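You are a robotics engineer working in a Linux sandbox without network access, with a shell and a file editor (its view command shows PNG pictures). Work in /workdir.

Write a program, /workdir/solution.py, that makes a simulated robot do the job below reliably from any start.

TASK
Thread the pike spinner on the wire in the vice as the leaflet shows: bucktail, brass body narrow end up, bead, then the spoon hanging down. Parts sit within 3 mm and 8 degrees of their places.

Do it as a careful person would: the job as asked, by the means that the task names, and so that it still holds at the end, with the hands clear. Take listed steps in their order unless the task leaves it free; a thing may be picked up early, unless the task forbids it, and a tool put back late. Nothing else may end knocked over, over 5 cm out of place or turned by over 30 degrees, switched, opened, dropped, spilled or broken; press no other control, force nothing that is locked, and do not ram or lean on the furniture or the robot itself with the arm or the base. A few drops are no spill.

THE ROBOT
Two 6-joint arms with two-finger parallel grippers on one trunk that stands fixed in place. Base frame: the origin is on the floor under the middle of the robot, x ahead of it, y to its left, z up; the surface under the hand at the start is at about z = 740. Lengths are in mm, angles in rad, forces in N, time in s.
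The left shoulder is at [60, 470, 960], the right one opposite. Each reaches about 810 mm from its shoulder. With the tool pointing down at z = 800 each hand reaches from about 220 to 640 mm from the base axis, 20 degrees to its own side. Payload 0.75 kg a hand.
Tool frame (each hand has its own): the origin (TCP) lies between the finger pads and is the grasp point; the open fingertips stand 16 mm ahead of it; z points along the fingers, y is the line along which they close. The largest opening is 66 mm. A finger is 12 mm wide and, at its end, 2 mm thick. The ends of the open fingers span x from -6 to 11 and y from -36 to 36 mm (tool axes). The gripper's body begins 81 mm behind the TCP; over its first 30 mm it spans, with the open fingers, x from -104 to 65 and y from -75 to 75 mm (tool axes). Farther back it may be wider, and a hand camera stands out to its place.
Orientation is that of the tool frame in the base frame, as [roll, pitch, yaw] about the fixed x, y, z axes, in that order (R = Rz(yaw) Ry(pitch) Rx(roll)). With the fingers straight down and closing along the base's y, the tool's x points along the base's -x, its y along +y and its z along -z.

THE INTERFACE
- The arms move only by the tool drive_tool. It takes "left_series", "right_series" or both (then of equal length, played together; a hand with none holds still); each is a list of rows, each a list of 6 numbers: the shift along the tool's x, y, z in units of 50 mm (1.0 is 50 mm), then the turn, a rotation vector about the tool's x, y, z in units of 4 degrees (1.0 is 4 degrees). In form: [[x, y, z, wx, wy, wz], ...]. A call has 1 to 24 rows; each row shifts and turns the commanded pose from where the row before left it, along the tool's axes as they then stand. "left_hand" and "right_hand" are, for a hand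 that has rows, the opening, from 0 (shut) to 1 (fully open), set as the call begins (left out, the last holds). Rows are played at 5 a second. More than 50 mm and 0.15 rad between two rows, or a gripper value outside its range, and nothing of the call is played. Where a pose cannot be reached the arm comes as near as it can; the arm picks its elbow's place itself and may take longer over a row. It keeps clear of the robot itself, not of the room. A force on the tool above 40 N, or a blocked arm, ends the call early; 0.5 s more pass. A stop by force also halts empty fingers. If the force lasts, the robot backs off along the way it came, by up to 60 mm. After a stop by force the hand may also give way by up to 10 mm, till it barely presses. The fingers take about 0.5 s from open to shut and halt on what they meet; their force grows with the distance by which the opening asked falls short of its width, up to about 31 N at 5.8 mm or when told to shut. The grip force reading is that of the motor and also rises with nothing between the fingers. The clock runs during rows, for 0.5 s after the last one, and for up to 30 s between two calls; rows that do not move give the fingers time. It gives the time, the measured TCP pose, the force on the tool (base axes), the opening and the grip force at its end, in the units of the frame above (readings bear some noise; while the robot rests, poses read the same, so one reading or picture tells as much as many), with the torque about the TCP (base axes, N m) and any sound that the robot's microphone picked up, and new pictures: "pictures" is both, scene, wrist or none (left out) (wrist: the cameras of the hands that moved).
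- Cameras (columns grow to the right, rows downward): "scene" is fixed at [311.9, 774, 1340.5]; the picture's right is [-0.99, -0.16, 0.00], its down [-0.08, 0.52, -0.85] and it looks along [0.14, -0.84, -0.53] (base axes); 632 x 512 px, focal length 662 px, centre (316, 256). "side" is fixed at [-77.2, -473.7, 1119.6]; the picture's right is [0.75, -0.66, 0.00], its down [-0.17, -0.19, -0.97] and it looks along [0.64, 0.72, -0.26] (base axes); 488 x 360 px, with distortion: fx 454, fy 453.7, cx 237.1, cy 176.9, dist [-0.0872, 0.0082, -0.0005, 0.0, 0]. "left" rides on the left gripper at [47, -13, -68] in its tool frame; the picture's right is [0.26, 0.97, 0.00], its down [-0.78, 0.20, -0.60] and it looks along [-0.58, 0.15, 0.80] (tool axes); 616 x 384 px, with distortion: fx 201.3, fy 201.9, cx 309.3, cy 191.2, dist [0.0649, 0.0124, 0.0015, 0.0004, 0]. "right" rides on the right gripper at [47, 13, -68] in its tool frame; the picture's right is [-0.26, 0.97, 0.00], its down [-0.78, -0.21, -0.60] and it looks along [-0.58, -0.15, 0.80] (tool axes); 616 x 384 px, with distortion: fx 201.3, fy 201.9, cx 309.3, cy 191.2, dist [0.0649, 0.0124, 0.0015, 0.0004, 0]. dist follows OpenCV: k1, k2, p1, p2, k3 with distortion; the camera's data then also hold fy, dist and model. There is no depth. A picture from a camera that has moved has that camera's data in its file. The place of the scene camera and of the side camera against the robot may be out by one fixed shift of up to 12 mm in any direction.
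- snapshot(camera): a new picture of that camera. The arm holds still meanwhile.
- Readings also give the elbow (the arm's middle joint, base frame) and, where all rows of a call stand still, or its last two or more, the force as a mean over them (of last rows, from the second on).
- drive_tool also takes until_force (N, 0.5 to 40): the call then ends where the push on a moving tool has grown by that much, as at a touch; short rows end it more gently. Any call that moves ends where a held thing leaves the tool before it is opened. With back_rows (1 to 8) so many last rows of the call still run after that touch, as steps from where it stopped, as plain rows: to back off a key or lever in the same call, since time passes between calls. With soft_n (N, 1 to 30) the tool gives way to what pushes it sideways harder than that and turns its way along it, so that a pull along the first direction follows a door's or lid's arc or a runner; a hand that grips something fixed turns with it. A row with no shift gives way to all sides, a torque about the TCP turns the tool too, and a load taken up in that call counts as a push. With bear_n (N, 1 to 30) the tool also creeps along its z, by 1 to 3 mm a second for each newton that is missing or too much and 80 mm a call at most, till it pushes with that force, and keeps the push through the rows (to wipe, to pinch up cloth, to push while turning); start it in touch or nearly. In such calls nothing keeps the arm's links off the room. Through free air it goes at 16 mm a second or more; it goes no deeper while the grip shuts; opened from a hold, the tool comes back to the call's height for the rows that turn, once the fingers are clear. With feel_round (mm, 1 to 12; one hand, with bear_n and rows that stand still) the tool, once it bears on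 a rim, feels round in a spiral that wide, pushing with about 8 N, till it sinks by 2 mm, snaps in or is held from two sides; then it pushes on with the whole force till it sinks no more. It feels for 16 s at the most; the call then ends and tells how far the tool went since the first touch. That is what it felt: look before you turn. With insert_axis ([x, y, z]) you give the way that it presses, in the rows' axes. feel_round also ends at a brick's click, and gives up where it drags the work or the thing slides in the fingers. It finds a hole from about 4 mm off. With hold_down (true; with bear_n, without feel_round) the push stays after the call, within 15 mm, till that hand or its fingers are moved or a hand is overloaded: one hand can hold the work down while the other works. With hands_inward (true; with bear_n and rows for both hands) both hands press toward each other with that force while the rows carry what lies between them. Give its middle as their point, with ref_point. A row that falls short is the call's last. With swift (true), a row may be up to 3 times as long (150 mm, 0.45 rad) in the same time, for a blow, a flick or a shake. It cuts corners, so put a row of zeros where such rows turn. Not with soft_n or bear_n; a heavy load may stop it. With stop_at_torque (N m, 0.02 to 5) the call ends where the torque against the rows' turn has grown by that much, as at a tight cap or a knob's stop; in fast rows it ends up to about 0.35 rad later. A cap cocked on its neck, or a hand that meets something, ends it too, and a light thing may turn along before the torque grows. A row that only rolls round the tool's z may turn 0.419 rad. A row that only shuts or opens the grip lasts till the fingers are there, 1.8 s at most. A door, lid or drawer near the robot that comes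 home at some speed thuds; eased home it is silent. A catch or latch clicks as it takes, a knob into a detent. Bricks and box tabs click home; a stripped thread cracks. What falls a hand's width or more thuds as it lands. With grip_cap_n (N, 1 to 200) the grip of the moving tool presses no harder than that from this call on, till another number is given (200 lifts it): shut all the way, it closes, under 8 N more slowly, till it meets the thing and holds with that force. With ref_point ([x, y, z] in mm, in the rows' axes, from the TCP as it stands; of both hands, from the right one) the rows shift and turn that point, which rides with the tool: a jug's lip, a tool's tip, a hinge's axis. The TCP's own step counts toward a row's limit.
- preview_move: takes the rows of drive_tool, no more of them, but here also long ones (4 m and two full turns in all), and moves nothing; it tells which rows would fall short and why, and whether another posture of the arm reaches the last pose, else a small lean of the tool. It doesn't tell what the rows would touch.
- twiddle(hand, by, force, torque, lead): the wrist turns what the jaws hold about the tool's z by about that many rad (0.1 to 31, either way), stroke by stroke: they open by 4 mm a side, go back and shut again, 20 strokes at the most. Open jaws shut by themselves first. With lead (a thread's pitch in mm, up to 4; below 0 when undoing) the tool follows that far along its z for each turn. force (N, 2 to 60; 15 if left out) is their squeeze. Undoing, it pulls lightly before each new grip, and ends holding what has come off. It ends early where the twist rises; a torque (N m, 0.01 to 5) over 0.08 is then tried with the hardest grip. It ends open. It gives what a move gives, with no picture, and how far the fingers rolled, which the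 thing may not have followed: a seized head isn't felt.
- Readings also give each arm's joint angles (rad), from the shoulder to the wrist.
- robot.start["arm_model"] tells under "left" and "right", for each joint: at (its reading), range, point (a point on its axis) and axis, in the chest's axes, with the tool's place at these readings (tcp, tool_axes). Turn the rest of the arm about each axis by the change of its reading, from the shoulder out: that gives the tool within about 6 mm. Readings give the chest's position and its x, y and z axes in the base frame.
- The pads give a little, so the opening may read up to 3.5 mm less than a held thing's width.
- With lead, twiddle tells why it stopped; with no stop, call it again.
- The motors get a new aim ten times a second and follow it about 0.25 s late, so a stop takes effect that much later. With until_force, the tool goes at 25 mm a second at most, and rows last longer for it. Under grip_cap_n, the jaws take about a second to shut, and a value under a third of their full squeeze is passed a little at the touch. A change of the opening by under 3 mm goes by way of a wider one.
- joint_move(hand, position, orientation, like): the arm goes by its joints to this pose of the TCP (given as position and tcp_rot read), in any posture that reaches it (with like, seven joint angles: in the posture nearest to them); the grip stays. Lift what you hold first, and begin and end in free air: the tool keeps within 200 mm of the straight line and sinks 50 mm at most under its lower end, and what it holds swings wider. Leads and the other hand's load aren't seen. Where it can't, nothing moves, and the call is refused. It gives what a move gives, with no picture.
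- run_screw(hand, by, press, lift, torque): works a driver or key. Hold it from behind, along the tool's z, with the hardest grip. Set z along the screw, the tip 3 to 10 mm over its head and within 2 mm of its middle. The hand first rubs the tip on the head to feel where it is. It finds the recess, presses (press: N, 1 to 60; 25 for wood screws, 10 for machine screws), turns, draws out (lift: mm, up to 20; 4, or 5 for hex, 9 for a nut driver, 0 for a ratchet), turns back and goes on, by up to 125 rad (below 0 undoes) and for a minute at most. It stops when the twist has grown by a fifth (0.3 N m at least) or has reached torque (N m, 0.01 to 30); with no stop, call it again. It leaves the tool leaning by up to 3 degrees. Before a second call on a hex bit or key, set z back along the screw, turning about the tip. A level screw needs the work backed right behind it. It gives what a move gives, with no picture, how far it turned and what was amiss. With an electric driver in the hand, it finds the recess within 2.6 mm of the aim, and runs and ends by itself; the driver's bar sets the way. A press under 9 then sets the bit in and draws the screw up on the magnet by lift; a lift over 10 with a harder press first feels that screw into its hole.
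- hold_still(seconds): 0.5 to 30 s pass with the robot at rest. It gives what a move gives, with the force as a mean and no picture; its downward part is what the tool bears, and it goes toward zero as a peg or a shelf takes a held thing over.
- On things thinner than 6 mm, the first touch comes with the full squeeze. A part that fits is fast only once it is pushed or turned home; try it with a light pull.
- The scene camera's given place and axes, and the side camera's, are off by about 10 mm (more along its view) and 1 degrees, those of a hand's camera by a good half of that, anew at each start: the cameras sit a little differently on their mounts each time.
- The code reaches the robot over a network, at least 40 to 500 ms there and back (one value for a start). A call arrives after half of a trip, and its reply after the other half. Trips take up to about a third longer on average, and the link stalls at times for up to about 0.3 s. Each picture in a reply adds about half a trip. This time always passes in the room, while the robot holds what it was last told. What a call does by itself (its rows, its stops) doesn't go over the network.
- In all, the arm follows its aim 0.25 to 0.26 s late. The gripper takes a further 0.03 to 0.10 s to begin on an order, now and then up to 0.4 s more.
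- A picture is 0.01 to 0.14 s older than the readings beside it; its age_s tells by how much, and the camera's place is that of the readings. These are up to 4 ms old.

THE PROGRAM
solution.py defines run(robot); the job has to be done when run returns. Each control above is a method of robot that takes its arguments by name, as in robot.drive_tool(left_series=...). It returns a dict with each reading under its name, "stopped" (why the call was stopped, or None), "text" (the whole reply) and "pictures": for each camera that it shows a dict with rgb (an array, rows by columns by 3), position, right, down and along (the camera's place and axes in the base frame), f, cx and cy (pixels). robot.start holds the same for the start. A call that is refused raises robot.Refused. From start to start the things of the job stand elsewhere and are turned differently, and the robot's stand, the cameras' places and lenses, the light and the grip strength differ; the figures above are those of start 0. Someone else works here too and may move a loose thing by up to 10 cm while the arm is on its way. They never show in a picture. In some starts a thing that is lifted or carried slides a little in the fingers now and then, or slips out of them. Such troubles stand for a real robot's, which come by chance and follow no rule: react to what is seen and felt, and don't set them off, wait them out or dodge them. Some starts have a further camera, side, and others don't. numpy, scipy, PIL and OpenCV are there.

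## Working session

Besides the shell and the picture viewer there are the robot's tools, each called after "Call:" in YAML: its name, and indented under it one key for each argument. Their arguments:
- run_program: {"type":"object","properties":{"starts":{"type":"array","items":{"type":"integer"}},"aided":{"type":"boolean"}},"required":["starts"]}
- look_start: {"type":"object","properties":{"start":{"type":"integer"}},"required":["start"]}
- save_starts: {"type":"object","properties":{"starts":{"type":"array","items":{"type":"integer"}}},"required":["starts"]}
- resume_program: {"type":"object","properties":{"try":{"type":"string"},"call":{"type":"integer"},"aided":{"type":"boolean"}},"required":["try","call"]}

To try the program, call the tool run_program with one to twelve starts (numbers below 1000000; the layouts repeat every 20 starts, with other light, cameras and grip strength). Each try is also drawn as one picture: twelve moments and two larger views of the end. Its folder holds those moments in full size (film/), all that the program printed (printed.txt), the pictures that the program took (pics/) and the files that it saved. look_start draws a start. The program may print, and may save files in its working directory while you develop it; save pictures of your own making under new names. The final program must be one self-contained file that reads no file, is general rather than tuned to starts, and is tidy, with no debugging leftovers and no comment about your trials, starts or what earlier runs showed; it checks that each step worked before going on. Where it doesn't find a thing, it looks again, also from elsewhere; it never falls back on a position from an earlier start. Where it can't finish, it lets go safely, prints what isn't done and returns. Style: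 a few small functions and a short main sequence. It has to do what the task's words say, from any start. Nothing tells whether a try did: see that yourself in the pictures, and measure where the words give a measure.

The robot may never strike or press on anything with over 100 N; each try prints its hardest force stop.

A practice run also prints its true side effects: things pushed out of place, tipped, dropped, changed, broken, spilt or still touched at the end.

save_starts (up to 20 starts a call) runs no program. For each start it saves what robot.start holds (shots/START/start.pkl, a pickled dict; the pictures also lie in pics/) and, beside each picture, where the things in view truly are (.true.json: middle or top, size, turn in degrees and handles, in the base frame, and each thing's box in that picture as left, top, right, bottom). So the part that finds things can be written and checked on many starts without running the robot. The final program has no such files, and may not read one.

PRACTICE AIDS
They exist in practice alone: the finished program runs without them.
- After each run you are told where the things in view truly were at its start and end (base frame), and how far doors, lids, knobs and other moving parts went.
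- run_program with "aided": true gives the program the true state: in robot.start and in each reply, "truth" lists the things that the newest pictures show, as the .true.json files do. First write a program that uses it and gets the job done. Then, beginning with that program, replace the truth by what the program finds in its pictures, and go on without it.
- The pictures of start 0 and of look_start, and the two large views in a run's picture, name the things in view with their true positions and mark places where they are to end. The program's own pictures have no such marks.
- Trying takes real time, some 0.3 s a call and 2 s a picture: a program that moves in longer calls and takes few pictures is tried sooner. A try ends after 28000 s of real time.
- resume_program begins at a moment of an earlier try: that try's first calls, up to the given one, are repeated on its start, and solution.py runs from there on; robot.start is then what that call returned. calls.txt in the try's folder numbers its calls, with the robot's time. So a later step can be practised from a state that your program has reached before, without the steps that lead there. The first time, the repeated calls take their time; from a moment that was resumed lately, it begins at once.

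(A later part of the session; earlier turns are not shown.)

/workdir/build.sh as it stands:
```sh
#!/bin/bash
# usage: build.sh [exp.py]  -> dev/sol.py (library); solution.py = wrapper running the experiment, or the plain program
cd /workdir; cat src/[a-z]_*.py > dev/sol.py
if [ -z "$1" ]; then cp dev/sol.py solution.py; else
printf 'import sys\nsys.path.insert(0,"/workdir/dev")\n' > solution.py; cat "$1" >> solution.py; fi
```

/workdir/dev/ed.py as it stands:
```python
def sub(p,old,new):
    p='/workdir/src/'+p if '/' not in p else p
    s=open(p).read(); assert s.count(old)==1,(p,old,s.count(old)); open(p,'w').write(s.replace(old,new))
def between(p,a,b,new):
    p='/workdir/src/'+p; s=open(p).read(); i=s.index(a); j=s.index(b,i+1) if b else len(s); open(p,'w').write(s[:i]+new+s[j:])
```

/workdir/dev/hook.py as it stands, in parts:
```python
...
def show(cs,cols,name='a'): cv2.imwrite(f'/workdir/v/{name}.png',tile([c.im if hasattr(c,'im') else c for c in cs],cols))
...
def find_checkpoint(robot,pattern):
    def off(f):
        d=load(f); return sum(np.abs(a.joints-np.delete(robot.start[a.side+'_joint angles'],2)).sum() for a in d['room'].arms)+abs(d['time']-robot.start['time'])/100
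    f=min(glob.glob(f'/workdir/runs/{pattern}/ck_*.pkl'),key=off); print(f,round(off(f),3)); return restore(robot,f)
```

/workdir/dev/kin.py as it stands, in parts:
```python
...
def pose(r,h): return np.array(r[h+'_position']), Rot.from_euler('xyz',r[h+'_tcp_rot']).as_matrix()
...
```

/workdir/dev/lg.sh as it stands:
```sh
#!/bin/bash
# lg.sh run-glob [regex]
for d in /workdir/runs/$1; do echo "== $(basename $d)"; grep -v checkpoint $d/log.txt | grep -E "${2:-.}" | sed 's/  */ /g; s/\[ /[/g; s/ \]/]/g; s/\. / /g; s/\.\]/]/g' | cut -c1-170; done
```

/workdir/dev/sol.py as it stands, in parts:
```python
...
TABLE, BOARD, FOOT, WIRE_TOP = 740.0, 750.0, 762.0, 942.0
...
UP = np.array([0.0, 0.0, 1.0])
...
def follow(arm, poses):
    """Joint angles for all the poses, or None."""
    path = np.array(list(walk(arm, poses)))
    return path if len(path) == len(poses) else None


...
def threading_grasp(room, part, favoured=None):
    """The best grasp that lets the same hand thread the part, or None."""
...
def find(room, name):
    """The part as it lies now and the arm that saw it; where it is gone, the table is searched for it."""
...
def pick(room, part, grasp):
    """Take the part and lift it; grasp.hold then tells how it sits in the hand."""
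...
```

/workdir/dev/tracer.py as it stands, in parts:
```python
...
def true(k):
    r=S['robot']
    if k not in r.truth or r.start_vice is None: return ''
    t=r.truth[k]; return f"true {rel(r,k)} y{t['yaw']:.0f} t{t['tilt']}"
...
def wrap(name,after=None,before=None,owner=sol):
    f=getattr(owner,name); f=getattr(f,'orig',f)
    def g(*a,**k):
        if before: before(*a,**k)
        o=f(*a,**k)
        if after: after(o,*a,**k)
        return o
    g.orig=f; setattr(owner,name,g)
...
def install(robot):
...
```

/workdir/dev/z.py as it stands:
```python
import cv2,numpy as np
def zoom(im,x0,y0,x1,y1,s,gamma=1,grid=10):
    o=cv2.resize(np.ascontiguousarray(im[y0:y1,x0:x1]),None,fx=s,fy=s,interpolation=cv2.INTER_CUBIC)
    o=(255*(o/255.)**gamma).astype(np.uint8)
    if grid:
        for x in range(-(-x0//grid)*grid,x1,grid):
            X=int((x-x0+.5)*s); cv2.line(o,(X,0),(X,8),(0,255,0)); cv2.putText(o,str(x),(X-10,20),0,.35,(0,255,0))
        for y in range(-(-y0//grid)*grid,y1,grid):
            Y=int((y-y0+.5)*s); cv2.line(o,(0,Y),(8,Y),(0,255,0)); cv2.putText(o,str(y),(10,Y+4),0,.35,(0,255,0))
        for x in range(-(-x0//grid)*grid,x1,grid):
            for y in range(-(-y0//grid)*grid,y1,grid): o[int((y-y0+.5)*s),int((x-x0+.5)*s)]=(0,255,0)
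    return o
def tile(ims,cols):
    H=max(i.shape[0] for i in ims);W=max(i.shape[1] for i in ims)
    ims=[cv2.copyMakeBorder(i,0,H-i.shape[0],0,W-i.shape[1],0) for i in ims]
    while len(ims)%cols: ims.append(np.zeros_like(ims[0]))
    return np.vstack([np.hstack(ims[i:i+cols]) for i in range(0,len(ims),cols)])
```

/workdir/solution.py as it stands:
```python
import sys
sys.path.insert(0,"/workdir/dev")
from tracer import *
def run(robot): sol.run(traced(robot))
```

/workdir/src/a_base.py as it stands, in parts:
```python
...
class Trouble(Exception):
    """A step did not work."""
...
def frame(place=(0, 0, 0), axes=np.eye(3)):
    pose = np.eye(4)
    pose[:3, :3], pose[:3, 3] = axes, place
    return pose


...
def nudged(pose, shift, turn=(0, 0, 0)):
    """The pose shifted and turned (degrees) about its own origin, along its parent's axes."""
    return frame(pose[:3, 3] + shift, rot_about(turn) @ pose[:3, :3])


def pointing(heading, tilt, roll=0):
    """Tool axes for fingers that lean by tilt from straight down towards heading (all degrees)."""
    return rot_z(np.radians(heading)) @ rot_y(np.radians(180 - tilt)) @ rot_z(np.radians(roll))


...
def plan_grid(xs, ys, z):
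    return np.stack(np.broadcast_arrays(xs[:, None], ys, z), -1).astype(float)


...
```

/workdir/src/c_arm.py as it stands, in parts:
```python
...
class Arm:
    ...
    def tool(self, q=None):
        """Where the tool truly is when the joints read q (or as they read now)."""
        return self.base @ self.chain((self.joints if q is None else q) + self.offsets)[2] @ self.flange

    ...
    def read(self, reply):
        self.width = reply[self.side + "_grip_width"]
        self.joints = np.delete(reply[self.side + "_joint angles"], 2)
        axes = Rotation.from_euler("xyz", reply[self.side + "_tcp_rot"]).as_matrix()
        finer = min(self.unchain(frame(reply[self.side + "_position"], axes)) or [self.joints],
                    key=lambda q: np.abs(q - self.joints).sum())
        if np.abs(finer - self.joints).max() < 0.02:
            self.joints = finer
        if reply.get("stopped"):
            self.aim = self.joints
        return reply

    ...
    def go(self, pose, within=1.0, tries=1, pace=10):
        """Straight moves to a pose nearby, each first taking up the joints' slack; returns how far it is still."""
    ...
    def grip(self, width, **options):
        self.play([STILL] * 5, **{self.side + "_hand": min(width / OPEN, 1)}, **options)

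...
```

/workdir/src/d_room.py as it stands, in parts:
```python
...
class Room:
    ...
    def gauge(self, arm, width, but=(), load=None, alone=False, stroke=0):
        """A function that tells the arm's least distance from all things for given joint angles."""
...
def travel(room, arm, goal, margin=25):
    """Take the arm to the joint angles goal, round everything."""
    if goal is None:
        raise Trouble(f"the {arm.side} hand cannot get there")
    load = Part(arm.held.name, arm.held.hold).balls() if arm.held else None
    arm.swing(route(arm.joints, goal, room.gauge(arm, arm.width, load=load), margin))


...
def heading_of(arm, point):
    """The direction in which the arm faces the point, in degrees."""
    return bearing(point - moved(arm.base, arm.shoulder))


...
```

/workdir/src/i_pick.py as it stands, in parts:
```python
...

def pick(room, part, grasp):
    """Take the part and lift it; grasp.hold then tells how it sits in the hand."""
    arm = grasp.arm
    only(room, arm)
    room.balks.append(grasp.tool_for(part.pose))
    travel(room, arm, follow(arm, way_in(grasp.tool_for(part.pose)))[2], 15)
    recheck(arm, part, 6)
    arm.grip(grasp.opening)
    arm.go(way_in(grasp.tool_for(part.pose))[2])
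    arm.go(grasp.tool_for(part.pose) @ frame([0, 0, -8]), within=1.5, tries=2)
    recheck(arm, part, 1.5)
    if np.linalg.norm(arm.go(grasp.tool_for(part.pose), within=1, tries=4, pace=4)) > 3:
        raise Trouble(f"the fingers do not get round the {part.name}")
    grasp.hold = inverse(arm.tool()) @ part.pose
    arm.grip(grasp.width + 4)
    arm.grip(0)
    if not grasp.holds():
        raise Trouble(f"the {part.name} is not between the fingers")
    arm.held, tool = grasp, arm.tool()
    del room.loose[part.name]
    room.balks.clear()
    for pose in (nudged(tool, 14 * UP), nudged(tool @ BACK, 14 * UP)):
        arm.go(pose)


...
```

Call:
run_program:
  starts: [34,35,36,37,38,39,40,41,42,43,51,52]
  aided: true

```text
start 34: the program ran to its end; ended at 635 s after 327 calls; force stops 0; side effects: none; picture: runs/035_start34/film.png
truly, at the start (base frame, mm): yellow bucktail middle [501.0, 201.0, 770.0], turned -64.0 degrees; brass spinner body middle [375.0, 78.0, 754.0], turned -80.0 degrees; red bead middle [610.0, 60.0, 757.0], turned 5.0 degrees; spinner spoon middle [416.0, 28.0, 750.0], turned -178.0 degrees; spinner vice middle [520.0, 50.0, 846.0], turned -90.0 degrees; spinner board middle [520.0, 50.0, 779.0], turned -90.0 degrees
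truly, at the end (base frame, mm): yellow bucktail middle [520.0, 51.0, 832.0], turned -57.0 degrees; brass spinner body middle [519.0, 50.0, 866.0], turned -58.0 degrees; red bead middle [520.0, 51.0, 887.0], turned 41.0 degrees; spinner spoon middle [519.0, 46.0, 880.0], turned -90.0 degrees
325 The spinner is threaded.

start 35: the program ran to its end; ended at 548 s after 290 calls; force stops 0; side effects: none; picture: runs/035_start35/film.png
truly, at the start (base frame, mm): yellow bucktail middle [477.0, 146.0, 771.0], turned -89.0 degrees; brass spinner body middle [443.0, 246.0, 764.0], turned 17.0 degrees; red bead middle [416.0, 29.0, 757.0], turned 115.0 degrees; spinner spoon middle [549.0, 133.0, 758.0], turned -157.0 degrees; spinner vice middle [520.0, 50.0, 846.0], turned -90.0 degrees; spinner board middle [520.0, 50.0, 779.0], turned -90.0 degrees
truly, at the end (base frame, mm): yellow bucktail middle [516.0, 64.0, 770.0], turned 56.0 degrees; brass spinner body middle [563.0, 195.0, 757.0], turned 57.0 degrees; red bead middle [488.0, -434.0, 748.0], turned 125.0 degrees; spinner spoon middle [658.0, -148.0, 748.0], turned 71.0 degrees
76 Trying again: the wire is not to be seen.
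288 Not done: threading the bucktail, threading the body, threading the bead, threading the spoon, turning the bla

start 36: the program ran to its end; ended at 640 s after 335 calls; force stops 0; side effects: none; picture: runs/035_start36/film.png
truly, at the start (base frame, mm): yellow bucktail middle [505.0, 261.0, 750.0], turned -174.0 degrees; brass spinner body middle [575.0, 116.0, 764.0], turned -12.0 degrees; red bead middle [589.0, -218.0, 747.0], turned -11.0 degrees; spinner spoon middle [457.0, -145.0, 751.0], turned -172.0 degrees; spinner vice middle [570.0, 0.0, 846.0], turned -90.0 degrees; spinner board middle [570.0, 0.0, 779.0], turned -90.0 degrees
truly, at the end (base frame, mm): yellow bucktail middle [571.0, -2.0, 832.0], turned -26.0 degrees; brass spinner body middle [570.0, -1.0, 866.0], turned 17.0 degrees; red bead middle [571.0, -1.0, 887.0], turned -20.0 degrees; spinner spoon middle [571.0, -5.0, 880.0], turned -89.0 degrees
333 The spinner is threaded.

start 37: the program ran to its end; ended at 1140 s after 582 calls; force stops 0; side effects: none; picture: runs/035_start37/film.png
truly, at the start (base frame, mm): yellow bucktail middle [566.0, 226.0, 770.0], turned -46.0 degrees; brass spinner body middle [560.0, 158.0, 764.0], turned 7.0 degrees; red bead middle [500.0, -21.0, 747.0], turned 70.0 degrees; spinner spoon middle [490.0, -152.0, 748.0], turned -98.0 degrees
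truly, at the end (base frame, mm): yellow bucktail middle [620.0, 52.0, 832.0], turned -32.0 degrees; brass spinner body middle [620.0, 51.0, 866.0], turned 40.0 degrees; red bead middle [619.0, 51.0, 887.0], turned 67.0 degrees; spinner spoon middle [620.0, 47.0, 880.0], turned -87.0 degrees
188 Trying again: the fingers do not get round the bead.
214 Trying again: the fingers do not get round the bead.
334 Trying again: the right hand stopped: stopped in row 1 (right hand): the held thing left the tool; the command
408 Trying again: the spoon does not sit in the fingers as it should.
580 The spinner is threaded.

start 38: the program ran to its end; ended at 825 s after 443 calls; force stops 0; side effects: none; picture: runs/035_start38/film.png
truly, at the start (base frame, mm): yellow bucktail middle [658.0, -175.0, 749.0], turned -74.0 degrees; brass spinner body middle [513.0, -254.0, 764.0], turned 141.0 degrees; red bead middle [497.0, 185.0, 748.0], turned 172.0 degrees; spinner spoon middle [544.0, -205.0, 758.0], turned -170.0 degrees; spinner vice middle [520.0, -50.0, 846.0], turned -90.0 degrees; spinner board middle [520.0, -50.0, 779.0], turned -90.0 degrees
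truly, at the end (base frame, mm): yellow bucktail middle [521.0, -49.0, 832.0], turned -173.0 degrees; brass spinner body middle [521.0, -49.0, 866.0], turned 102.0 degrees; red bead middle [520.0, -50.0, 887.0], turned 117.0 degrees; spinner spoon middle [521.0, -54.0, 880.0], turned -90.0 degrees
441 The spinner is threaded.

start 39: the program ran to its end; ended at 906 s after 406 calls; force stops 0; side effects: none; picture: runs/035_start39/film.png
truly, at the start (base frame, mm): yellow bucktail middle [414.0, 153.0, 770.0], turned 146.0 degrees; brass spinner body middle [451.0, -58.0, 764.0], turned 53.0 degrees; red bead middle [592.0, 318.0, 757.0], turned 7.0 degrees; spinner spoon middle [387.0, -25.0, 744.0], turned -48.0 degrees; spinner vice middle [520.0, 150.0, 846.0], turned -90.0 degrees; spinner board middle [520.0, 150.0, 779.0], turned -90.0 degrees
truly, at the end (base frame, mm): yellow bucktail middle [519.0, 150.0, 832.0], turned 133.0 degrees; brass spinner body middle [521.0, 150.0, 866.0], turned 110.0 degrees; red bead middle [520.0, 150.0, 887.0], turned -11.0 degrees; spinner spoon middle [520.0, 146.0, 880.0], turned -87.0 degrees; spinner vice middle [520.0, 150.0, 846.0], turned -90.0 degrees
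130 Trying again: the left hand stopped: stopped in row 8 (left hand): the held thing left the tool; the commanded
404 The spinner is threaded.

start 40: the program ran to its end; ended at 806 s after 425 calls; force stops 0; side effects: none; picture: runs/035_start40/film.png
truly, at the start (base frame, mm): yellow bucktail middle [379.0, 71.0, 760.0], turned -82.0 degrees; brass spinner body middle [423.0, -58.0, 764.0], turned 108.0 degrees; red bead middle [569.0, 209.0, 757.0], turned 145.0 degrees; spinner spoon middle [436.0, -15.0, 758.0], turned 155.0 degrees; spinner vice middle [520.0, 50.0, 846.0], turned -90.0 degrees; spinner board middle [520.0, 50.0, 779.0], turned -90.0 degrees
truly, at the end (base frame, mm): yellow bucktail middle [521.0, 52.0, 832.0], turned -4.0 degrees; brass spinner body middle [520.0, 52.0, 866.0], turned -157.0 degrees; red bead middle [521.0, 52.0, 887.0], turned 94.0 degrees; spinner spoon middle [520.0, 47.0, 880.0], turned -94.0 degrees
130 Trying again: the fingers do not get round the body.
423 The spinner is threaded.

start 41: the program ran to its end; ended at 845 s after 461 calls; force stops 0; side effects: none; picture: runs/035_start41/film.png
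truly, at the start (base frame, mm): yellow bucktail middle [556.0, 71.0, 770.0], turned 35.0 degrees; brass spinner body middle [512.0, 268.0, 764.0], turned 98.0 degrees; red bead middle [495.0, -107.0, 747.0], turned -162.0 degrees; spinner spoon middle [464.0, -45.0, 758.0], turned -137.0 degrees; spinner vice middle [520.0, 150.0, 846.0], turned -90.0 degrees; spinner board middle [520.0, 150.0, 779.0], turned -90.0 degrees
truly, at the end (base frame, mm): yellow bucktail middle [521.0, 149.0, 832.0], turned -37.0 degrees; brass spinner body middle [520.0, 151.0, 866.0], turned 60.0 degrees; red bead middle [520.0, 150.0, 887.0], turned 178.0 degrees; spinner spoon middle [521.0, 146.0, 880.0], turned -89.0 degrees; spinner vice middle [520.0, 150.0, 846.0], turned -90.0 degrees
312 Trying again: the left hand stopped: stopped in row 1 (left hand): the held thing left the tool; the commanded
459 The spinner is threaded.

start 42: the program ran to its end; ended at 1075 s after 531 calls; force stops 0; side effects: none; picture: runs/035_start42/film.png
truly, at the start (base frame, mm): yellow bucktail middle [564.0, 146.0, 770.0], turned 33.0 degrees; brass spinner body middle [552.0, -152.0, 764.0], turned -128.0 degrees; red bead middle [461.0, 198.0, 757.0], turned -76.0 degrees; spinner spoon middle [438.0, -109.0, 758.0], turned 32.0 degrees; spinner vice middle [520.0, 50.0, 846.0], turned -90.0 degrees; spinner board middle [520.0, 50.0, 779.0], turned -90.0 degrees
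truly, at the end (base frame, mm): yellow bucktail middle [520.0, 50.0, 832.0], turned 54.0 degrees; brass spinner body middle [520.0, 50.0, 866.0], turned -164.0 degrees; red bead middle [520.0, 51.0, 887.0], turned -119.0 degrees; spinner spoon middle [520.0, 46.0, 880.0], turned -90.0 degrees
251 Trying again: the bead does not go on the wire.
347 Trying again: the right hand stopped: stopped in row 1 (right hand): the held thing left the tool; the command
529 The spinner is threaded.

start 43: the program ran to its end; ended at 1079 s after 560 calls; force stops 0; side effects: none; picture: runs/035_start43/film.png
truly, at the start (base frame, mm): yellow bucktail middle [429.0, -101.0, 770.0], turned 26.0 degrees; brass spinner body middle [430.0, -150.0, 764.0], turned -8.0 degrees; red bead middle [611.0, 155.0, 757.0], turned -137.0 degrees; spinner spoon middle [378.0, -58.0, 744.0], turned 147.0 degrees; spinner vice middle [520.0, -50.0, 846.0], turned -90.0 degrees; spinner board middle [520.0, -50.0, 779.0], turned -90.0 degrees
truly, at the end (base frame, mm): yellow bucktail middle [520.0, -50.0, 832.0], turned 101.0 degrees; brass spinner body middle [520.0, -50.0, 866.0], turned 101.0 degrees; red bead middle [520.0, -49.0, 887.0], turned -119.0 degrees; spinner spoon middle [521.0, -54.0, 880.0], turned -89.0 degrees
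317 Trying again: the wire is not to be seen.
365 Trying again: the wire is not to be seen.
413 Trying again: the wire is not to be seen.
558 The spinner is threaded.

start 51: the program ran to its end; ended at 685 s after 362 calls; force stops 0; side effects: none; picture: runs/035_start51/film.png
truly, at the start (base frame, mm): yellow bucktail middle [375.0, 52.0, 760.0], turned -35.0 degrees; brass spinner body middle [425.0, 222.0, 764.0], turned 113.0 degrees; red bead middle [428.0, 76.0, 757.0], turned -122.0 degrees; spinner spoon middle [376.0, -35.0, 744.0], turned 111.0 degrees; spinner vice middle [520.0, 150.0, 846.0], turned -90.0 degrees; spinner board middle [520.0, 150.0, 779.0], turned -90.0 degrees
truly, at the end (base frame, mm): yellow bucktail middle [520.0, 151.0, 832.0], turned -41.0 degrees; brass spinner body middle [520.0, 151.0, 866.0], turned 71.0 degrees; red bead middle [520.0, 151.0, 887.0], turned -133.0 degrees; spinner spoon middle [520.0, 146.0, 880.0], turned -90.0 degrees; spinner vice middle [520.0, 150.0, 846.0], turned -90.0 degrees
360 The spinner is threaded.

start 52: the program ran to its end; ended at 686 s after 342 calls; force stops 0; side effects: none; picture: runs/035_start52/film.png
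truly, at the start (base frame, mm): yellow bucktail middle [377.0, -17.0, 760.0], turned -71.0 degrees; brass spinner body middle [486.0, 105.0, 764.0], turned 155.0 degrees; red bead middle [425.0, -91.0, 757.0], turned -97.0 degrees; spinner spoon middle [455.0, 57.0, 758.0], turned 132.0 degrees; spinner vice middle [520.0, -50.0, 846.0], turned -90.0 degrees; spinner board middle [520.0, -50.0, 779.0], turned -90.0 degrees
truly, at the end (base frame, mm): yellow bucktail middle [520.0, -49.0, 832.0], turned -27.0 degrees; brass spinner body middle [519.0, -49.0, 866.0], turned 93.0 degrees; red bead middle [520.0, -49.0, 887.0], turned -57.0 degrees; spinner spoon middle [520.0, -54.0, 880.0], turned -91.0 degrees
340 The spinner is threaded.
```

```bash
cd /workdir && dev/lg.sh '035_start35'; cat runs/035_start35/printed.txt | tail -5
```

```text
== 035_start35
41 survey bucktail [-42 95 769] body [-76 196 764] bead [-103 -21 757] spoon [40 101 759]
50 match bucktail 3 0.88 [-41.7 96.4 770.8] [-107 0 107] true [-43 96 771] y-89 t0
50 pick bucktail left -0.1 hold [-0.71 0 2.2] [-0.56 0 -0.83] heading -42
64 picked w 20.6 hold [-0.89 -0.12 2.11]
68 alone [-2.3 -0.3 10.8] 0.74
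76 PRINT Trying again: the wire is not to be seen.
84 set down [-72 -120 770] [-27 0 107]
96 match bucktail 3 0.91 [-78.6 -119.2 770.5] [94 0 -94] true [-79 -119 770] y-26 t0
96 pick bucktail right -0.2 hold [-1.3 -0 2.64] [-0.64 0 -0.77] heading 49
112 picked w 20.3 hold [-2.97 0.24 2.09]
116 alone [-3.1 -0.3 1.7] 0.96
123 sight tip [9.8 -5.3 941.8] mouth [-4.8 -3.6 18.1] hold [-3 -0.3 1.9] 0.89 true [4 -9 979] y60 t0
126 sight tip [9.8 -5.3 941.8] mouth [0.2 0.6 11.5] hold [-3 -0.3 2] 0.91 true [9 -5 973] y60 t0
132 sight tip [6.7 -6.6 942.5] mouth [2.4 1 -17] hold [-2.9 -0.2 1.7] 0.92 true [8 -6 944] y60 t1
141 lowered [-0.1 -0.2 833.3] [0.1, -0.5, 2.2]
154 seat bucktail 2 0.37 [-0 0.1 831.7] [-100 2 112] yaw 12 true [-4 14 770] y56 t0 vice true [29 -52 846] y-91 t0
189 survey body [43 144 757] bead [-103 -21 757] spoon [144 -219 748] bucktail [-8 13 781]
198 match bucktail 3 0.37 [1.1 10.8 772.9] [-14 97 -10] true [-4 14 770] y56 t0
233 survey body [46 144 757] bead [-103 -21 757] spoon [142 -219 749] bucktail [-9 4 772]
243 match bucktail 3 0.39 [-11.5 13.3 772.8] [-7 97 -3] true [-4 14 770] y56 t0
278 survey body [44 144 757] bead [-103 -21 757] spoon [143 -219 749] bucktail [-4 12 774]
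288 match bucktail 3 0.45 [-11.5 14.9 772.9] [-3 104 2] true [-4 14 770] y56 t0
288 relay None
288 PRINT Not done: threading the bucktail, threading the body, threading the bead, threading the spoon, turning the blade to the right; the bucktail lies where no hand c
76 Trying again: the wire is not to be seen.
288 Not done: threading the bucktail, threading the body, threading the bead, threading the spoon, turning the bla
```

View /workdir/runs/035_start35/film.png

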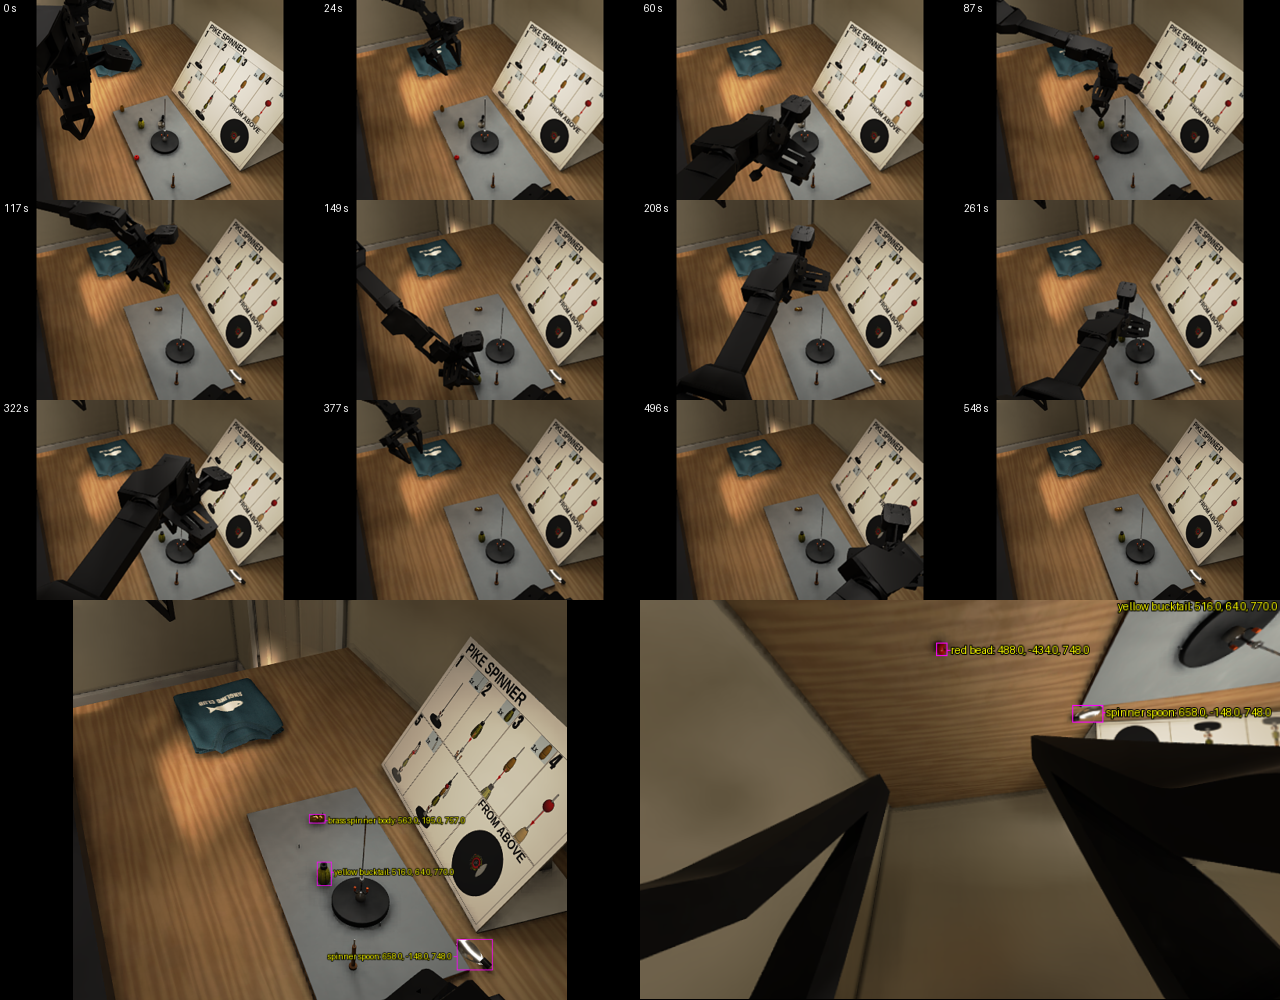

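```bash
cd /workdir/dev && ls ../runs/035_start35/film ../runs/035_start35/pics | grep -v json | tr '\n' ' ' | cut -c1-900; sed -n 50,70p ../runs/035_start35/calls.txt | tr '\n' ';'; python - <<'E'
from hook import *
n=lambda f:int(f.split('/')[-1].split('_')[0])
L=[f for f in sorted(glob.glob('/workdir/runs/035_start35/pics/*.png'),key=n) if n(f)>50][:8]
o=[]
for f in L[2:8]:
    i=cv2.imread(f); i=(255*(i/255)**.7).astype(np.uint8); cv2.putText(i,f.split('/')[-1],(3,12),0,.45,(0,255,255)); o.append(i)
show(o,2)
E
```

```text
../runs/035_start35/film: 00_0s.png 01_24s.png 02_60s.png 03_87s.png 04_117s.png 05_149s.png 06_208s.png 07_261s.png 08_322s.png 09_377s.png 10_496s.png 11_548s.png  ../runs/035_start35/pics: 000_left.png 000_right.png 000_scene.png 000_side.png 011_left.png 015_left.png 018_left.png 022_left.png 026_left.png 032_right.png 036_right.png 040_right.png 044_right.png 047_right.png 051_scene.png 055_left.png 059_left.png 063_left.png 067_left.png 073_left.png 085_left.png 087_left.png 090_left.png 092_left.png 095_left.png 113_right.png 116_right.png 120_right.png 123_right.png 129_right.png 143_right.png 145_right.png 150_right.png 151_left.png 153_right.png 154_left.png 160_right.png 161_left.png 179_right.png 186_left.png 190_left.png 193_left.png 196_left.png 199_left.png 203_left.png 208_right.png 211_right.png 215_right.png 218_right.png 221_right.png 225_scene.png 228_left.png 231_lef
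50 88.0 s drive_tool;51 94.0 s drive_tool;52 94.9 s joint_move;53 95.8 s drive_tool;54 97.8 s drive_tool;55 99.1 s drive_tool;56 100.8 s drive_tool;57 102.1 s drive_tool;58 103.0 s drive_tool;59 104.8 s drive_tool;60 106.1 s drive_tool;61 108.0 s drive_tool;62 109.7 s drive_tool;63 111.2 s drive_tool;64 113.3 s drive_tool;65 117.1 s drive_tool;66 118.0 s joint_move;67 119.5 s drive_tool;68 120.3 s drive_tool;69 122.8 s drive_tool;70 123.7 s drive_tool;
```

View /workdir/v/a.png

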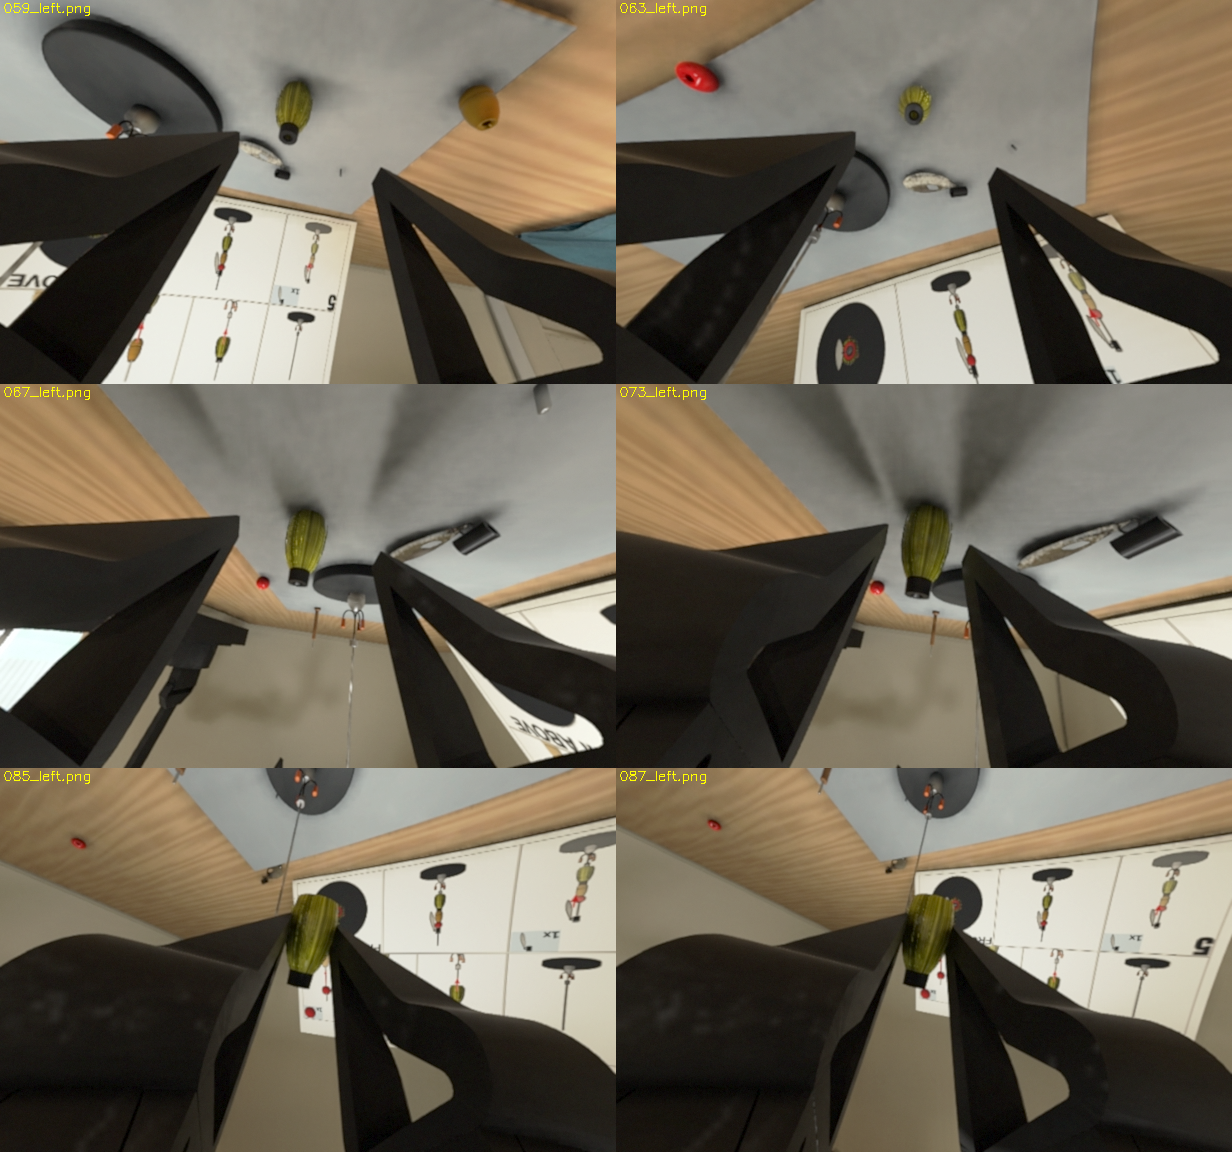

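```bash
cd /workdir/dev && python - <<'E'
from hook import *
R='/workdir/runs/035_start35/'
a,b=cv2.imread(R+'film/01_24s.png'),cv2.imread(R+'film/11_548s.png')
c,d=cv2.imread(R+'pics/051_scene.png'),cv2.imread(R+'pics/225_scene.png')
show([cv2.resize((255*(i/255)**.7).astype(np.uint8),(632,512)) for i in (a,b,c,d)],2)
E
```

```text
(no output)
```

View /workdir/v/a.png

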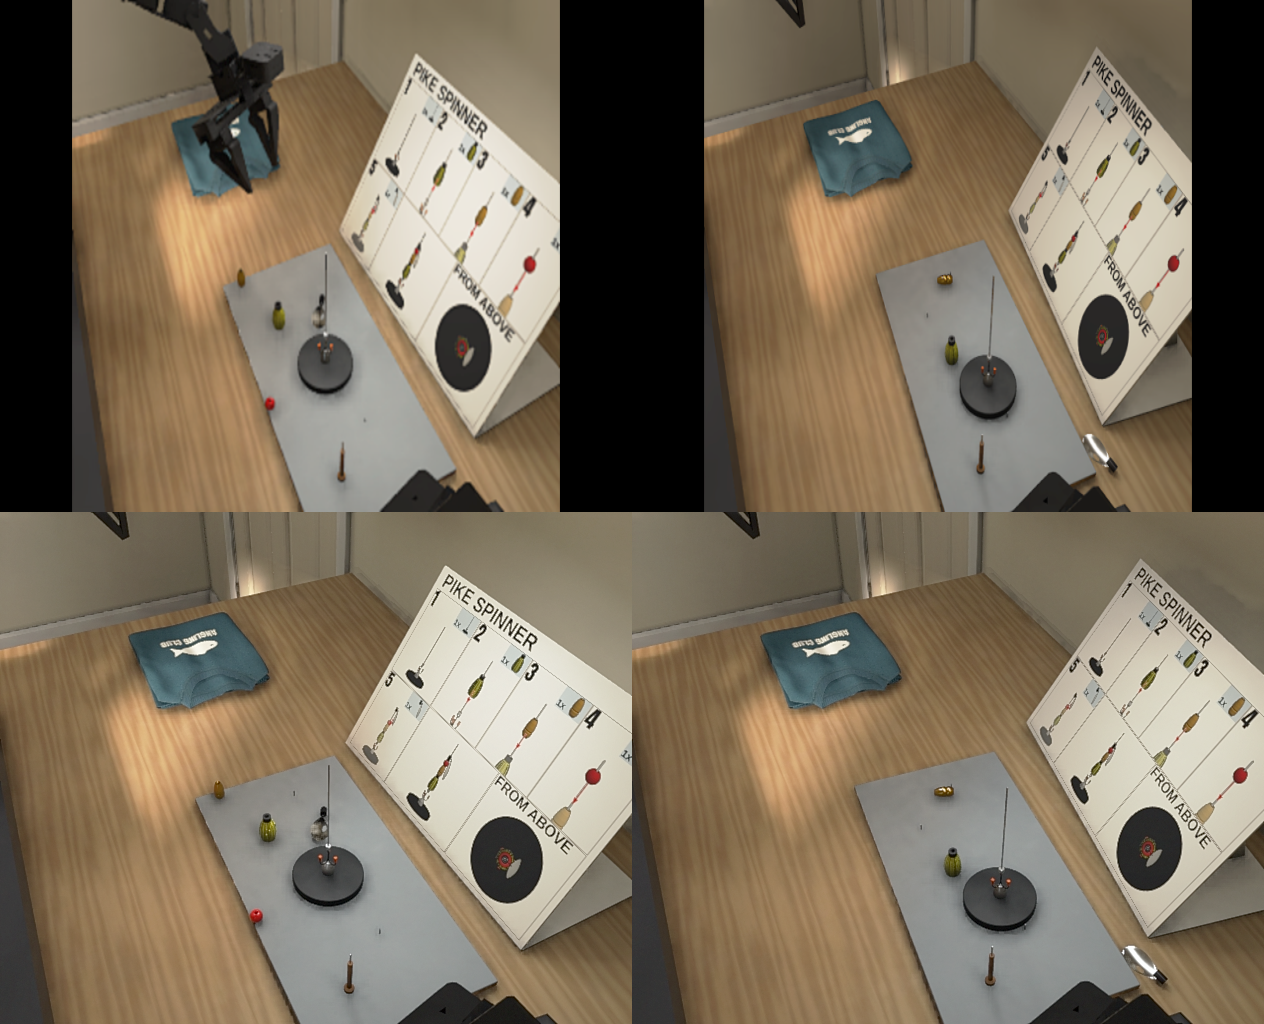

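```bash
cd /workdir/dev && cat > x8.py <<'E'
from tracer import *
def run(robot):
    robot,room,d=find_checkpoint(robot,'035_start35'); install(robot)
    def st(arm,o):
        robot.snapshot(camera='scene'); t=robot.truth
        L(o,arm.width,arm.tool()[:3,3],robot.last.get(arm.side+'_ft_force'),true('bucktail'),'|',true('board'),'|',true('vice'))
    def g(o,arm,pose,**k):
        if traceback.extract_stack()[-3].name=='pick': st(arm,o)
    wrap('go',g,owner=Arm); wrap('grip',lambda o,arm,w: st(arm,w),owner=Arm)
    part,arm=find(room,'bucktail'); g=threading_grasp(room,part,arm); sol.pick(room,part,g)
E
cd ..; ./build.sh dev/x8.py
```

```text
(no output)
```

Call:
resume_program:
  try: "runs/035_start35"
  call: 41
  aided: true

```text
start 35: the program ran to its end; ended at 107 s after 30 calls; force stops 0; side effects: spinner tail is still touched; picture: runs/036_start35/film.png
truly, at the start (base frame, mm): yellow bucktail middle [477.0, 146.0, 771.0], turned -89.0 degrees; brass spinner body middle [443.0, 246.0, 764.0], turned 17.0 degrees; red bead middle [416.0, 29.0, 757.0], turned 115.0 degrees; spinner spoon middle [549.0, 133.0, 758.0], turned -157.0 degrees; spinner vice middle [520.0, 50.0, 846.0], turned -90.0 degrees; spinner board middle [520.0, 50.0, 779.0], turned -90.0 degrees
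truly, at the end (base frame, mm): yellow bucktail middle [454.0, 143.0, 795.0], turned -89.0 degrees; brass spinner body middle [414.0, 242.0, 796.0], turned 20.0 degrees; red bead middle [399.0, 25.0, 774.0], turned 119.0 degrees; spinner spoon middle [526.0, 135.0, 780.0], turned -165.0 degrees; spinner vice middle [504.0, 45.0, 862.0], turned -87.0 degrees; spinner board middle [502.0, 50.0, 795.0], turned -87.0 degrees; pike spinner leaflet middle [766.0, 79.0, 873.0], turned -87.0 degrees
/workdir/runs/035_start35/ck_41.pkl 0.064
```

```bash
cd /workdir && dev/lg.sh '036_*'; ls runs/036*/pics/*.png | tail -4; python -c "
import json,glob
for f in glob.glob('/workdir/shots/15/*scene*.true.json')+glob.glob('/workdir/shots/15/pics/*scene*.true.json'): print(open(f).read()[:1800])"
```

```text
== 036_start35
50 match bucktail 3 0.89 [-41.6 95.9 770.6] [-173 0 173] true [-43 96 771] y-89 t0
50 pick bucktail left -0.1 hold [-0.71 0 2.2] [-0.56 0 -0.83] heading -42
55 38 38.1 [-58.04 92.6 802.64] [1.9, -2.7, -0.5] true [-43 96 771] y-89 t0 | true [0 0 779] y-90 t0 | true [0 0 846] y-90 t0
57 [-0.71 0.09 -0.82] 38.1 [-59.96 94.67 800.33] [0.6, -0.4, 2.0] true [-43 96 771] y-89 t0 | true [0 0 779] y-90 t0 | true [0 0 846] y-90 t0
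60 [0.82 1.33 -0.97] 38.1 [-48.16 95.15 780.59] [-2.8, 2.5, 3.3] true [-43 96 771] y-89 t0 | true [0 0 779] y-90 t0 | true [0 0 846] y-90 t0
63 [0.2 0.48 0.69] 38.1 [-43.13 96.68 772.51] [-3.5, 3.1, 1.8] true [-43 96 771] y-89 t0 | true [0 0 779] y-90 t0 | true [0 0 846] y-90 t0
65 26 26.1 [-42.54 95.95 772.61] [-4.7, 4.4, 1.3] true [-43 96 771] y-89 t0 | true [0 0 779] y-90 t0 | true [0 0 846] y-90 t0
67 0 20.5 [-42.04 96.46 772.51] [-2.9, 0.9, 3.9] true [-43 95 771] y-88 t0 | true [0 -1 779] y-90 t0 | true [0 0 846] y-90 t0
69 [5.15 -3.23 13.61] 20.4 [-47.2 99.69 772.89] [5.7, -6.6, -13.1] true [-48 98 771] y-88 t0 | true [-4 3 779] y-89 t0 | true [-4 3 846] y-89 t0
71 [5.75 -1.06 15.64] 20.4 [-65.51 95.27 797.42] [5.6, -6.6, -13.8] true [-66 93 795] y-89 t4 | true [-17 0 795] y-87 t4 | true [-16 -5 862] y-87 t4
71 picked w 20.4 hold [-1.32 0.46 1.77]
runs/036_start35/pics/080_scene.png
runs/036_start35/pics/082_scene.png
runs/036_start35/pics/084_scene.png
runs/036_start35/pics/086_scene.png
{"time_s": 0.0, "things": [{"name": "yellow bucktail", "centre": [477.0, 146.0, 771.0], "size": [22.0, 21.0, 40.0], "yaw": -89.0, "tilt": 0, "foot_top_z": [751.0, 791.0], "box": [329, 300, 345, 329]}, {"name": "brass spinner body", "centre": [443.0, 246.0, 764.0], "size": [15.0, 14.0, 28.0], "yaw": 17.0, "tilt": 0, "foot_top_z": [750.0, 778.0], "box": [289, 270, 299, 289]}, {"name": "red bead", "centre": [416.0, 29.0, 757.0], "size": [16.0, 15.0, 14.0], "yaw": 115.0, "tilt": 0, "foot_top_z": [750.0, 764.0], "box": [315, 384, 328, 397]}, {"name": "spinner spoon", "centre": [549.0, 133.0, 758.0], "size": [23.0, 26.0, 55.0], "yaw": -157.0, "tilt": 107, "foot_top_z": [737.0, 780.0], "box": [377, 301, 395, 331]}, {"name": "spinner vice", "centre": [520.0, 50.0, 846.0], "size": [90.0, 90.0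, 192.0], "yaw": -90.0, "tilt": 0, "foot_top_z": [750.0, 942.0], "box": [358, 245, 427, 390]}, {"name": "spinner board", "centre": [520.0, 50.0, 779.0], "size": [420.0, 220.0, 78.0], "yaw": -90.0, "tilt": 0, "foot_top_z": [740.0, 818.0], "box": [271, 261, 557, 512]}]}
```

```bash
cd /workdir/dev && python - <<'E'
from ed import *
sub('c_arm.py','''        self.width = reply[self.side + "_grip_width"]
''','''        self.width, self.force = reply[self.side + "_grip_width"], reply[self.side + "_ft_force"]
''')
sub('i_pick.py','''def pick(room, part, grasp):''','''def hold_board(room, arm, near):
    """Press the board down with the shut fingers, as close to the point as the hand gets."""
    clearance = room.gauge(arm, 0)
    spots = plan_grid(np.linspace(-90, 90, 7), np.linspace(-190, 190, 13), BOARD).reshape(-1, 3)
    for spot, tilt, turn in product(sorted(spots, key=lambda spot: np.linalg.norm(spot - near)), (0, 20), (0, 40, -40)):
        axes = pointing(heading_of(arm, spot) + turn, tilt)
        tool = frame(spot - axes @ [3.2, 0, 16], axes)
        path = follow(arm, [nudged(tool, up * UP) for up in (45, 16, -25)])
        if path is not None and clearance(path[0]) > 20 and clearance(path[1]) > 13:
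            arm.grip(0)
            travel(room, arm, path[0], 15)
            for depth in range(-4, 25, 4):
                arm.go(nudged(tool, -depth * UP), pace=4)
                if arm.force[2] > 22:
                    break
            return
    raise Trouble(f"the {arm.side} hand cannot hold the board down")


def pick(room, part, grasp):''')
E
cat > x8.py <<'E'
from tracer import *
def run(robot):
    robot,room,d=find_checkpoint(robot,'035_start35'); install(robot)
    def st(arm,o):
        robot.snapshot(camera='scene'); t=robot.truth
        L(arm.side,o,arm.width,arm.tool()[:3,3],arm.force,true('bucktail'),'|',true('board'))
    part,arm=find(room,'bucktail'); g=threading_grasp(room,part,arm); arm=g.arm
    class Stop(Exception): pass
    def gr(o,a,w):
        if w==0 and a is arm: raise Stop
    wrap('grip',gr,owner=Arm)
    try: sol.pick(room,part,g)
    except Stop: pass
    st(arm,'gripped')
    wrap('go',lambda o,a,pose,**k: st(a,o),owner=Arm)
    other=room.other(arm); tool=arm.tool()
    hold_board(room,other,part.pose[:3,3])
    for up in range(6,46,4):
        arm.go(nudged(tool,up*UP),pace=3)
        if arm.tool()[2,3]>tool[2,3]+10: break
    other.go(nudged(other.tool(),40*UP))
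E
cd ..; ./build.sh dev/x8.py
```

```text
(no output)
```

Call:
resume_program:
  try: "runs/035_start35"
  call: 41
  aided: true

```text
start 35: the program ran to its end; ended at 149 s after 56 calls; force stops 0; side effects: spinner tail is still touched; picture: runs/037_start35/film.png
truly, at the start (base frame, mm): yellow bucktail middle [477.0, 146.0, 771.0], turned -89.0 degrees; brass spinner body middle [443.0, 246.0, 764.0], turned 17.0 degrees; red bead middle [416.0, 29.0, 757.0], turned 115.0 degrees; spinner spoon middle [549.0, 133.0, 758.0], turned -157.0 degrees; spinner vice middle [520.0, 50.0, 846.0], turned -90.0 degrees; spinner board middle [520.0, 50.0, 779.0], turned -90.0 degrees
truly, at the end (base frame, mm): yellow bucktail middle [475.0, 146.0, 796.0], turned -88.0 degrees; brass spinner body middle [438.0, 251.0, 764.0], turned 18.0 degrees; red bead middle [414.0, 35.0, 757.0], turned 116.0 degrees; spinner spoon middle [546.0, 140.0, 758.0], turned -156.0 degrees; spinner vice middle [518.0, 57.0, 846.0], turned -89.0 degrees; spinner board middle [518.0, 56.0, 779.0], turned -89.0 degrees; pike spinner leaflet middle [766.0, 79.0, 873.0], turned -87.0 degrees
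/workdir/runs/035_start35/ck_41.pkl 0.064
```

```bash
cd /workdir && dev/lg.sh "$(ls runs | tail -1)"
```

```text
== 037_start35
50 match bucktail 3 0.85 [-41.6 96.3 770.6] [-161 0 161] true [-43 96 771] y-88 t0
50 pick bucktail left -0.1 hold [-0.71 0 2.2] [-0.56 0 -0.83] heading -42
64 left gripped 19.8 [-43.36 96.47 772.99] [-0.4, 1.1, -0.5] true [-43 95 771] y-88 t0 | true [0 0 779] y-90 t0
69 right [2.08 2.26 2.38] 0.0 [-58.9 -96.88 767.62] [-4.9, -4.1, 1.4] true [-44 96 771] y-88 t0 | true [-1 0 779] y-90 t0
71 right [-0.24 -0.65 -0.62] 0.0 [-56.59 -93.97 766.62] [-7.3, -6.7, 2.4] true [-44 96 771] y-88 t0 | true [-1 0 779] y-90 t0
73 right [-0.52 -1.05 -4.5] 0.0 [-56.3 -93.57 766.5] [3.9, 2.4, 10.8] true [-44 96 771] y-88 t0 | true [-1 1 779] y-90 t0
75 right [-1.72 -2.25 -8.69] 0.0 [-55.1 -92.37 766.69] [1.4, 1.3, 13.0] true [-44 96 771] y-88 t0 | true [-1 1 779] y-90 t0
77 right [-1.83 -2.55 -12.69] 0.0 [-54.99 -92.07 766.69] [-8.3, -7.6, 14.5] true [-44 97 771] y-88 t0 | true [-1 1 779] y-90 t0
79 right [-1.83 -2.75 -16.59] 0.0 [-55 -91.87 766.59] [-4.5, -5.1, 19.6] true [-44 97 771] y-88 t0 | true [-1 1 779] y-90 t0
81 right [-2.12 -3.15 -20.48] 0.0 [-54.7 -91.47 766.48] [-10.0, -12.2, 21.9] true [-44 97 771] y-88 t0 | true [-1 1 779] y-90 t0
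83 right [-3.61 -4.65 -24.46] 0.0 [-53.21 -89.97 766.46] [-11.4, -11.1, 22.8] true [-44 97 771] y-88 t0 | true [-1 2 779] y-90 t0
85 left [0.82 -2.58 6.1] 19.8 [-44.18 99.05 772.89] [9.5, -7.3, -9.8] true [-44 98 771] y-88 t0 | true [-1 2 779] y-90 t0
87 left [1.13 -2.94 9.79] 19.8 [-44.49 99.41 773.2] [5.4, -3.2, -11.6] true [-45 98 771] y-88 t0 | true [-1 3 779] y-90 t0
89 left [1.93 -3.44 13.59] 19.8 [-45.29 99.91 773.39] [11.5, -8.9, -14.4] true [-45 99 771] y-88 t0 | true [-1 4 779] y-89 t0
91 left [3.25 -4.12 16.8] 19.8 [-46.61 100.59 774.18] [7.0, -3.1, -17.1] true [-47 100 771] y-88 t1 | true [-2 5 779] y-89 t0
93 left [3.66 -4.69 20.2] 19.7 [-47.02 101.16 774.79] [9.2, -7.9, -18.4] true [-47 100 772] y-88 t1 | true [-2 6 779] y-89 t0
95 left [1.58 -0.03 0.24] 19.7 [-44.94 96.5 798.75] [3.5, -3.5, -2.5] true [-45 96 795] y-88 t2 | true [-2 6 779] y-89 t0
97 right [-0.07 -2.32 -1.87] 0.0 [-53.14 -87.65 808.33] [2.9, 2.9, -3.1] true [-45 96 796] y-88 t2 | true [-2 6 779] y-89 t0
```

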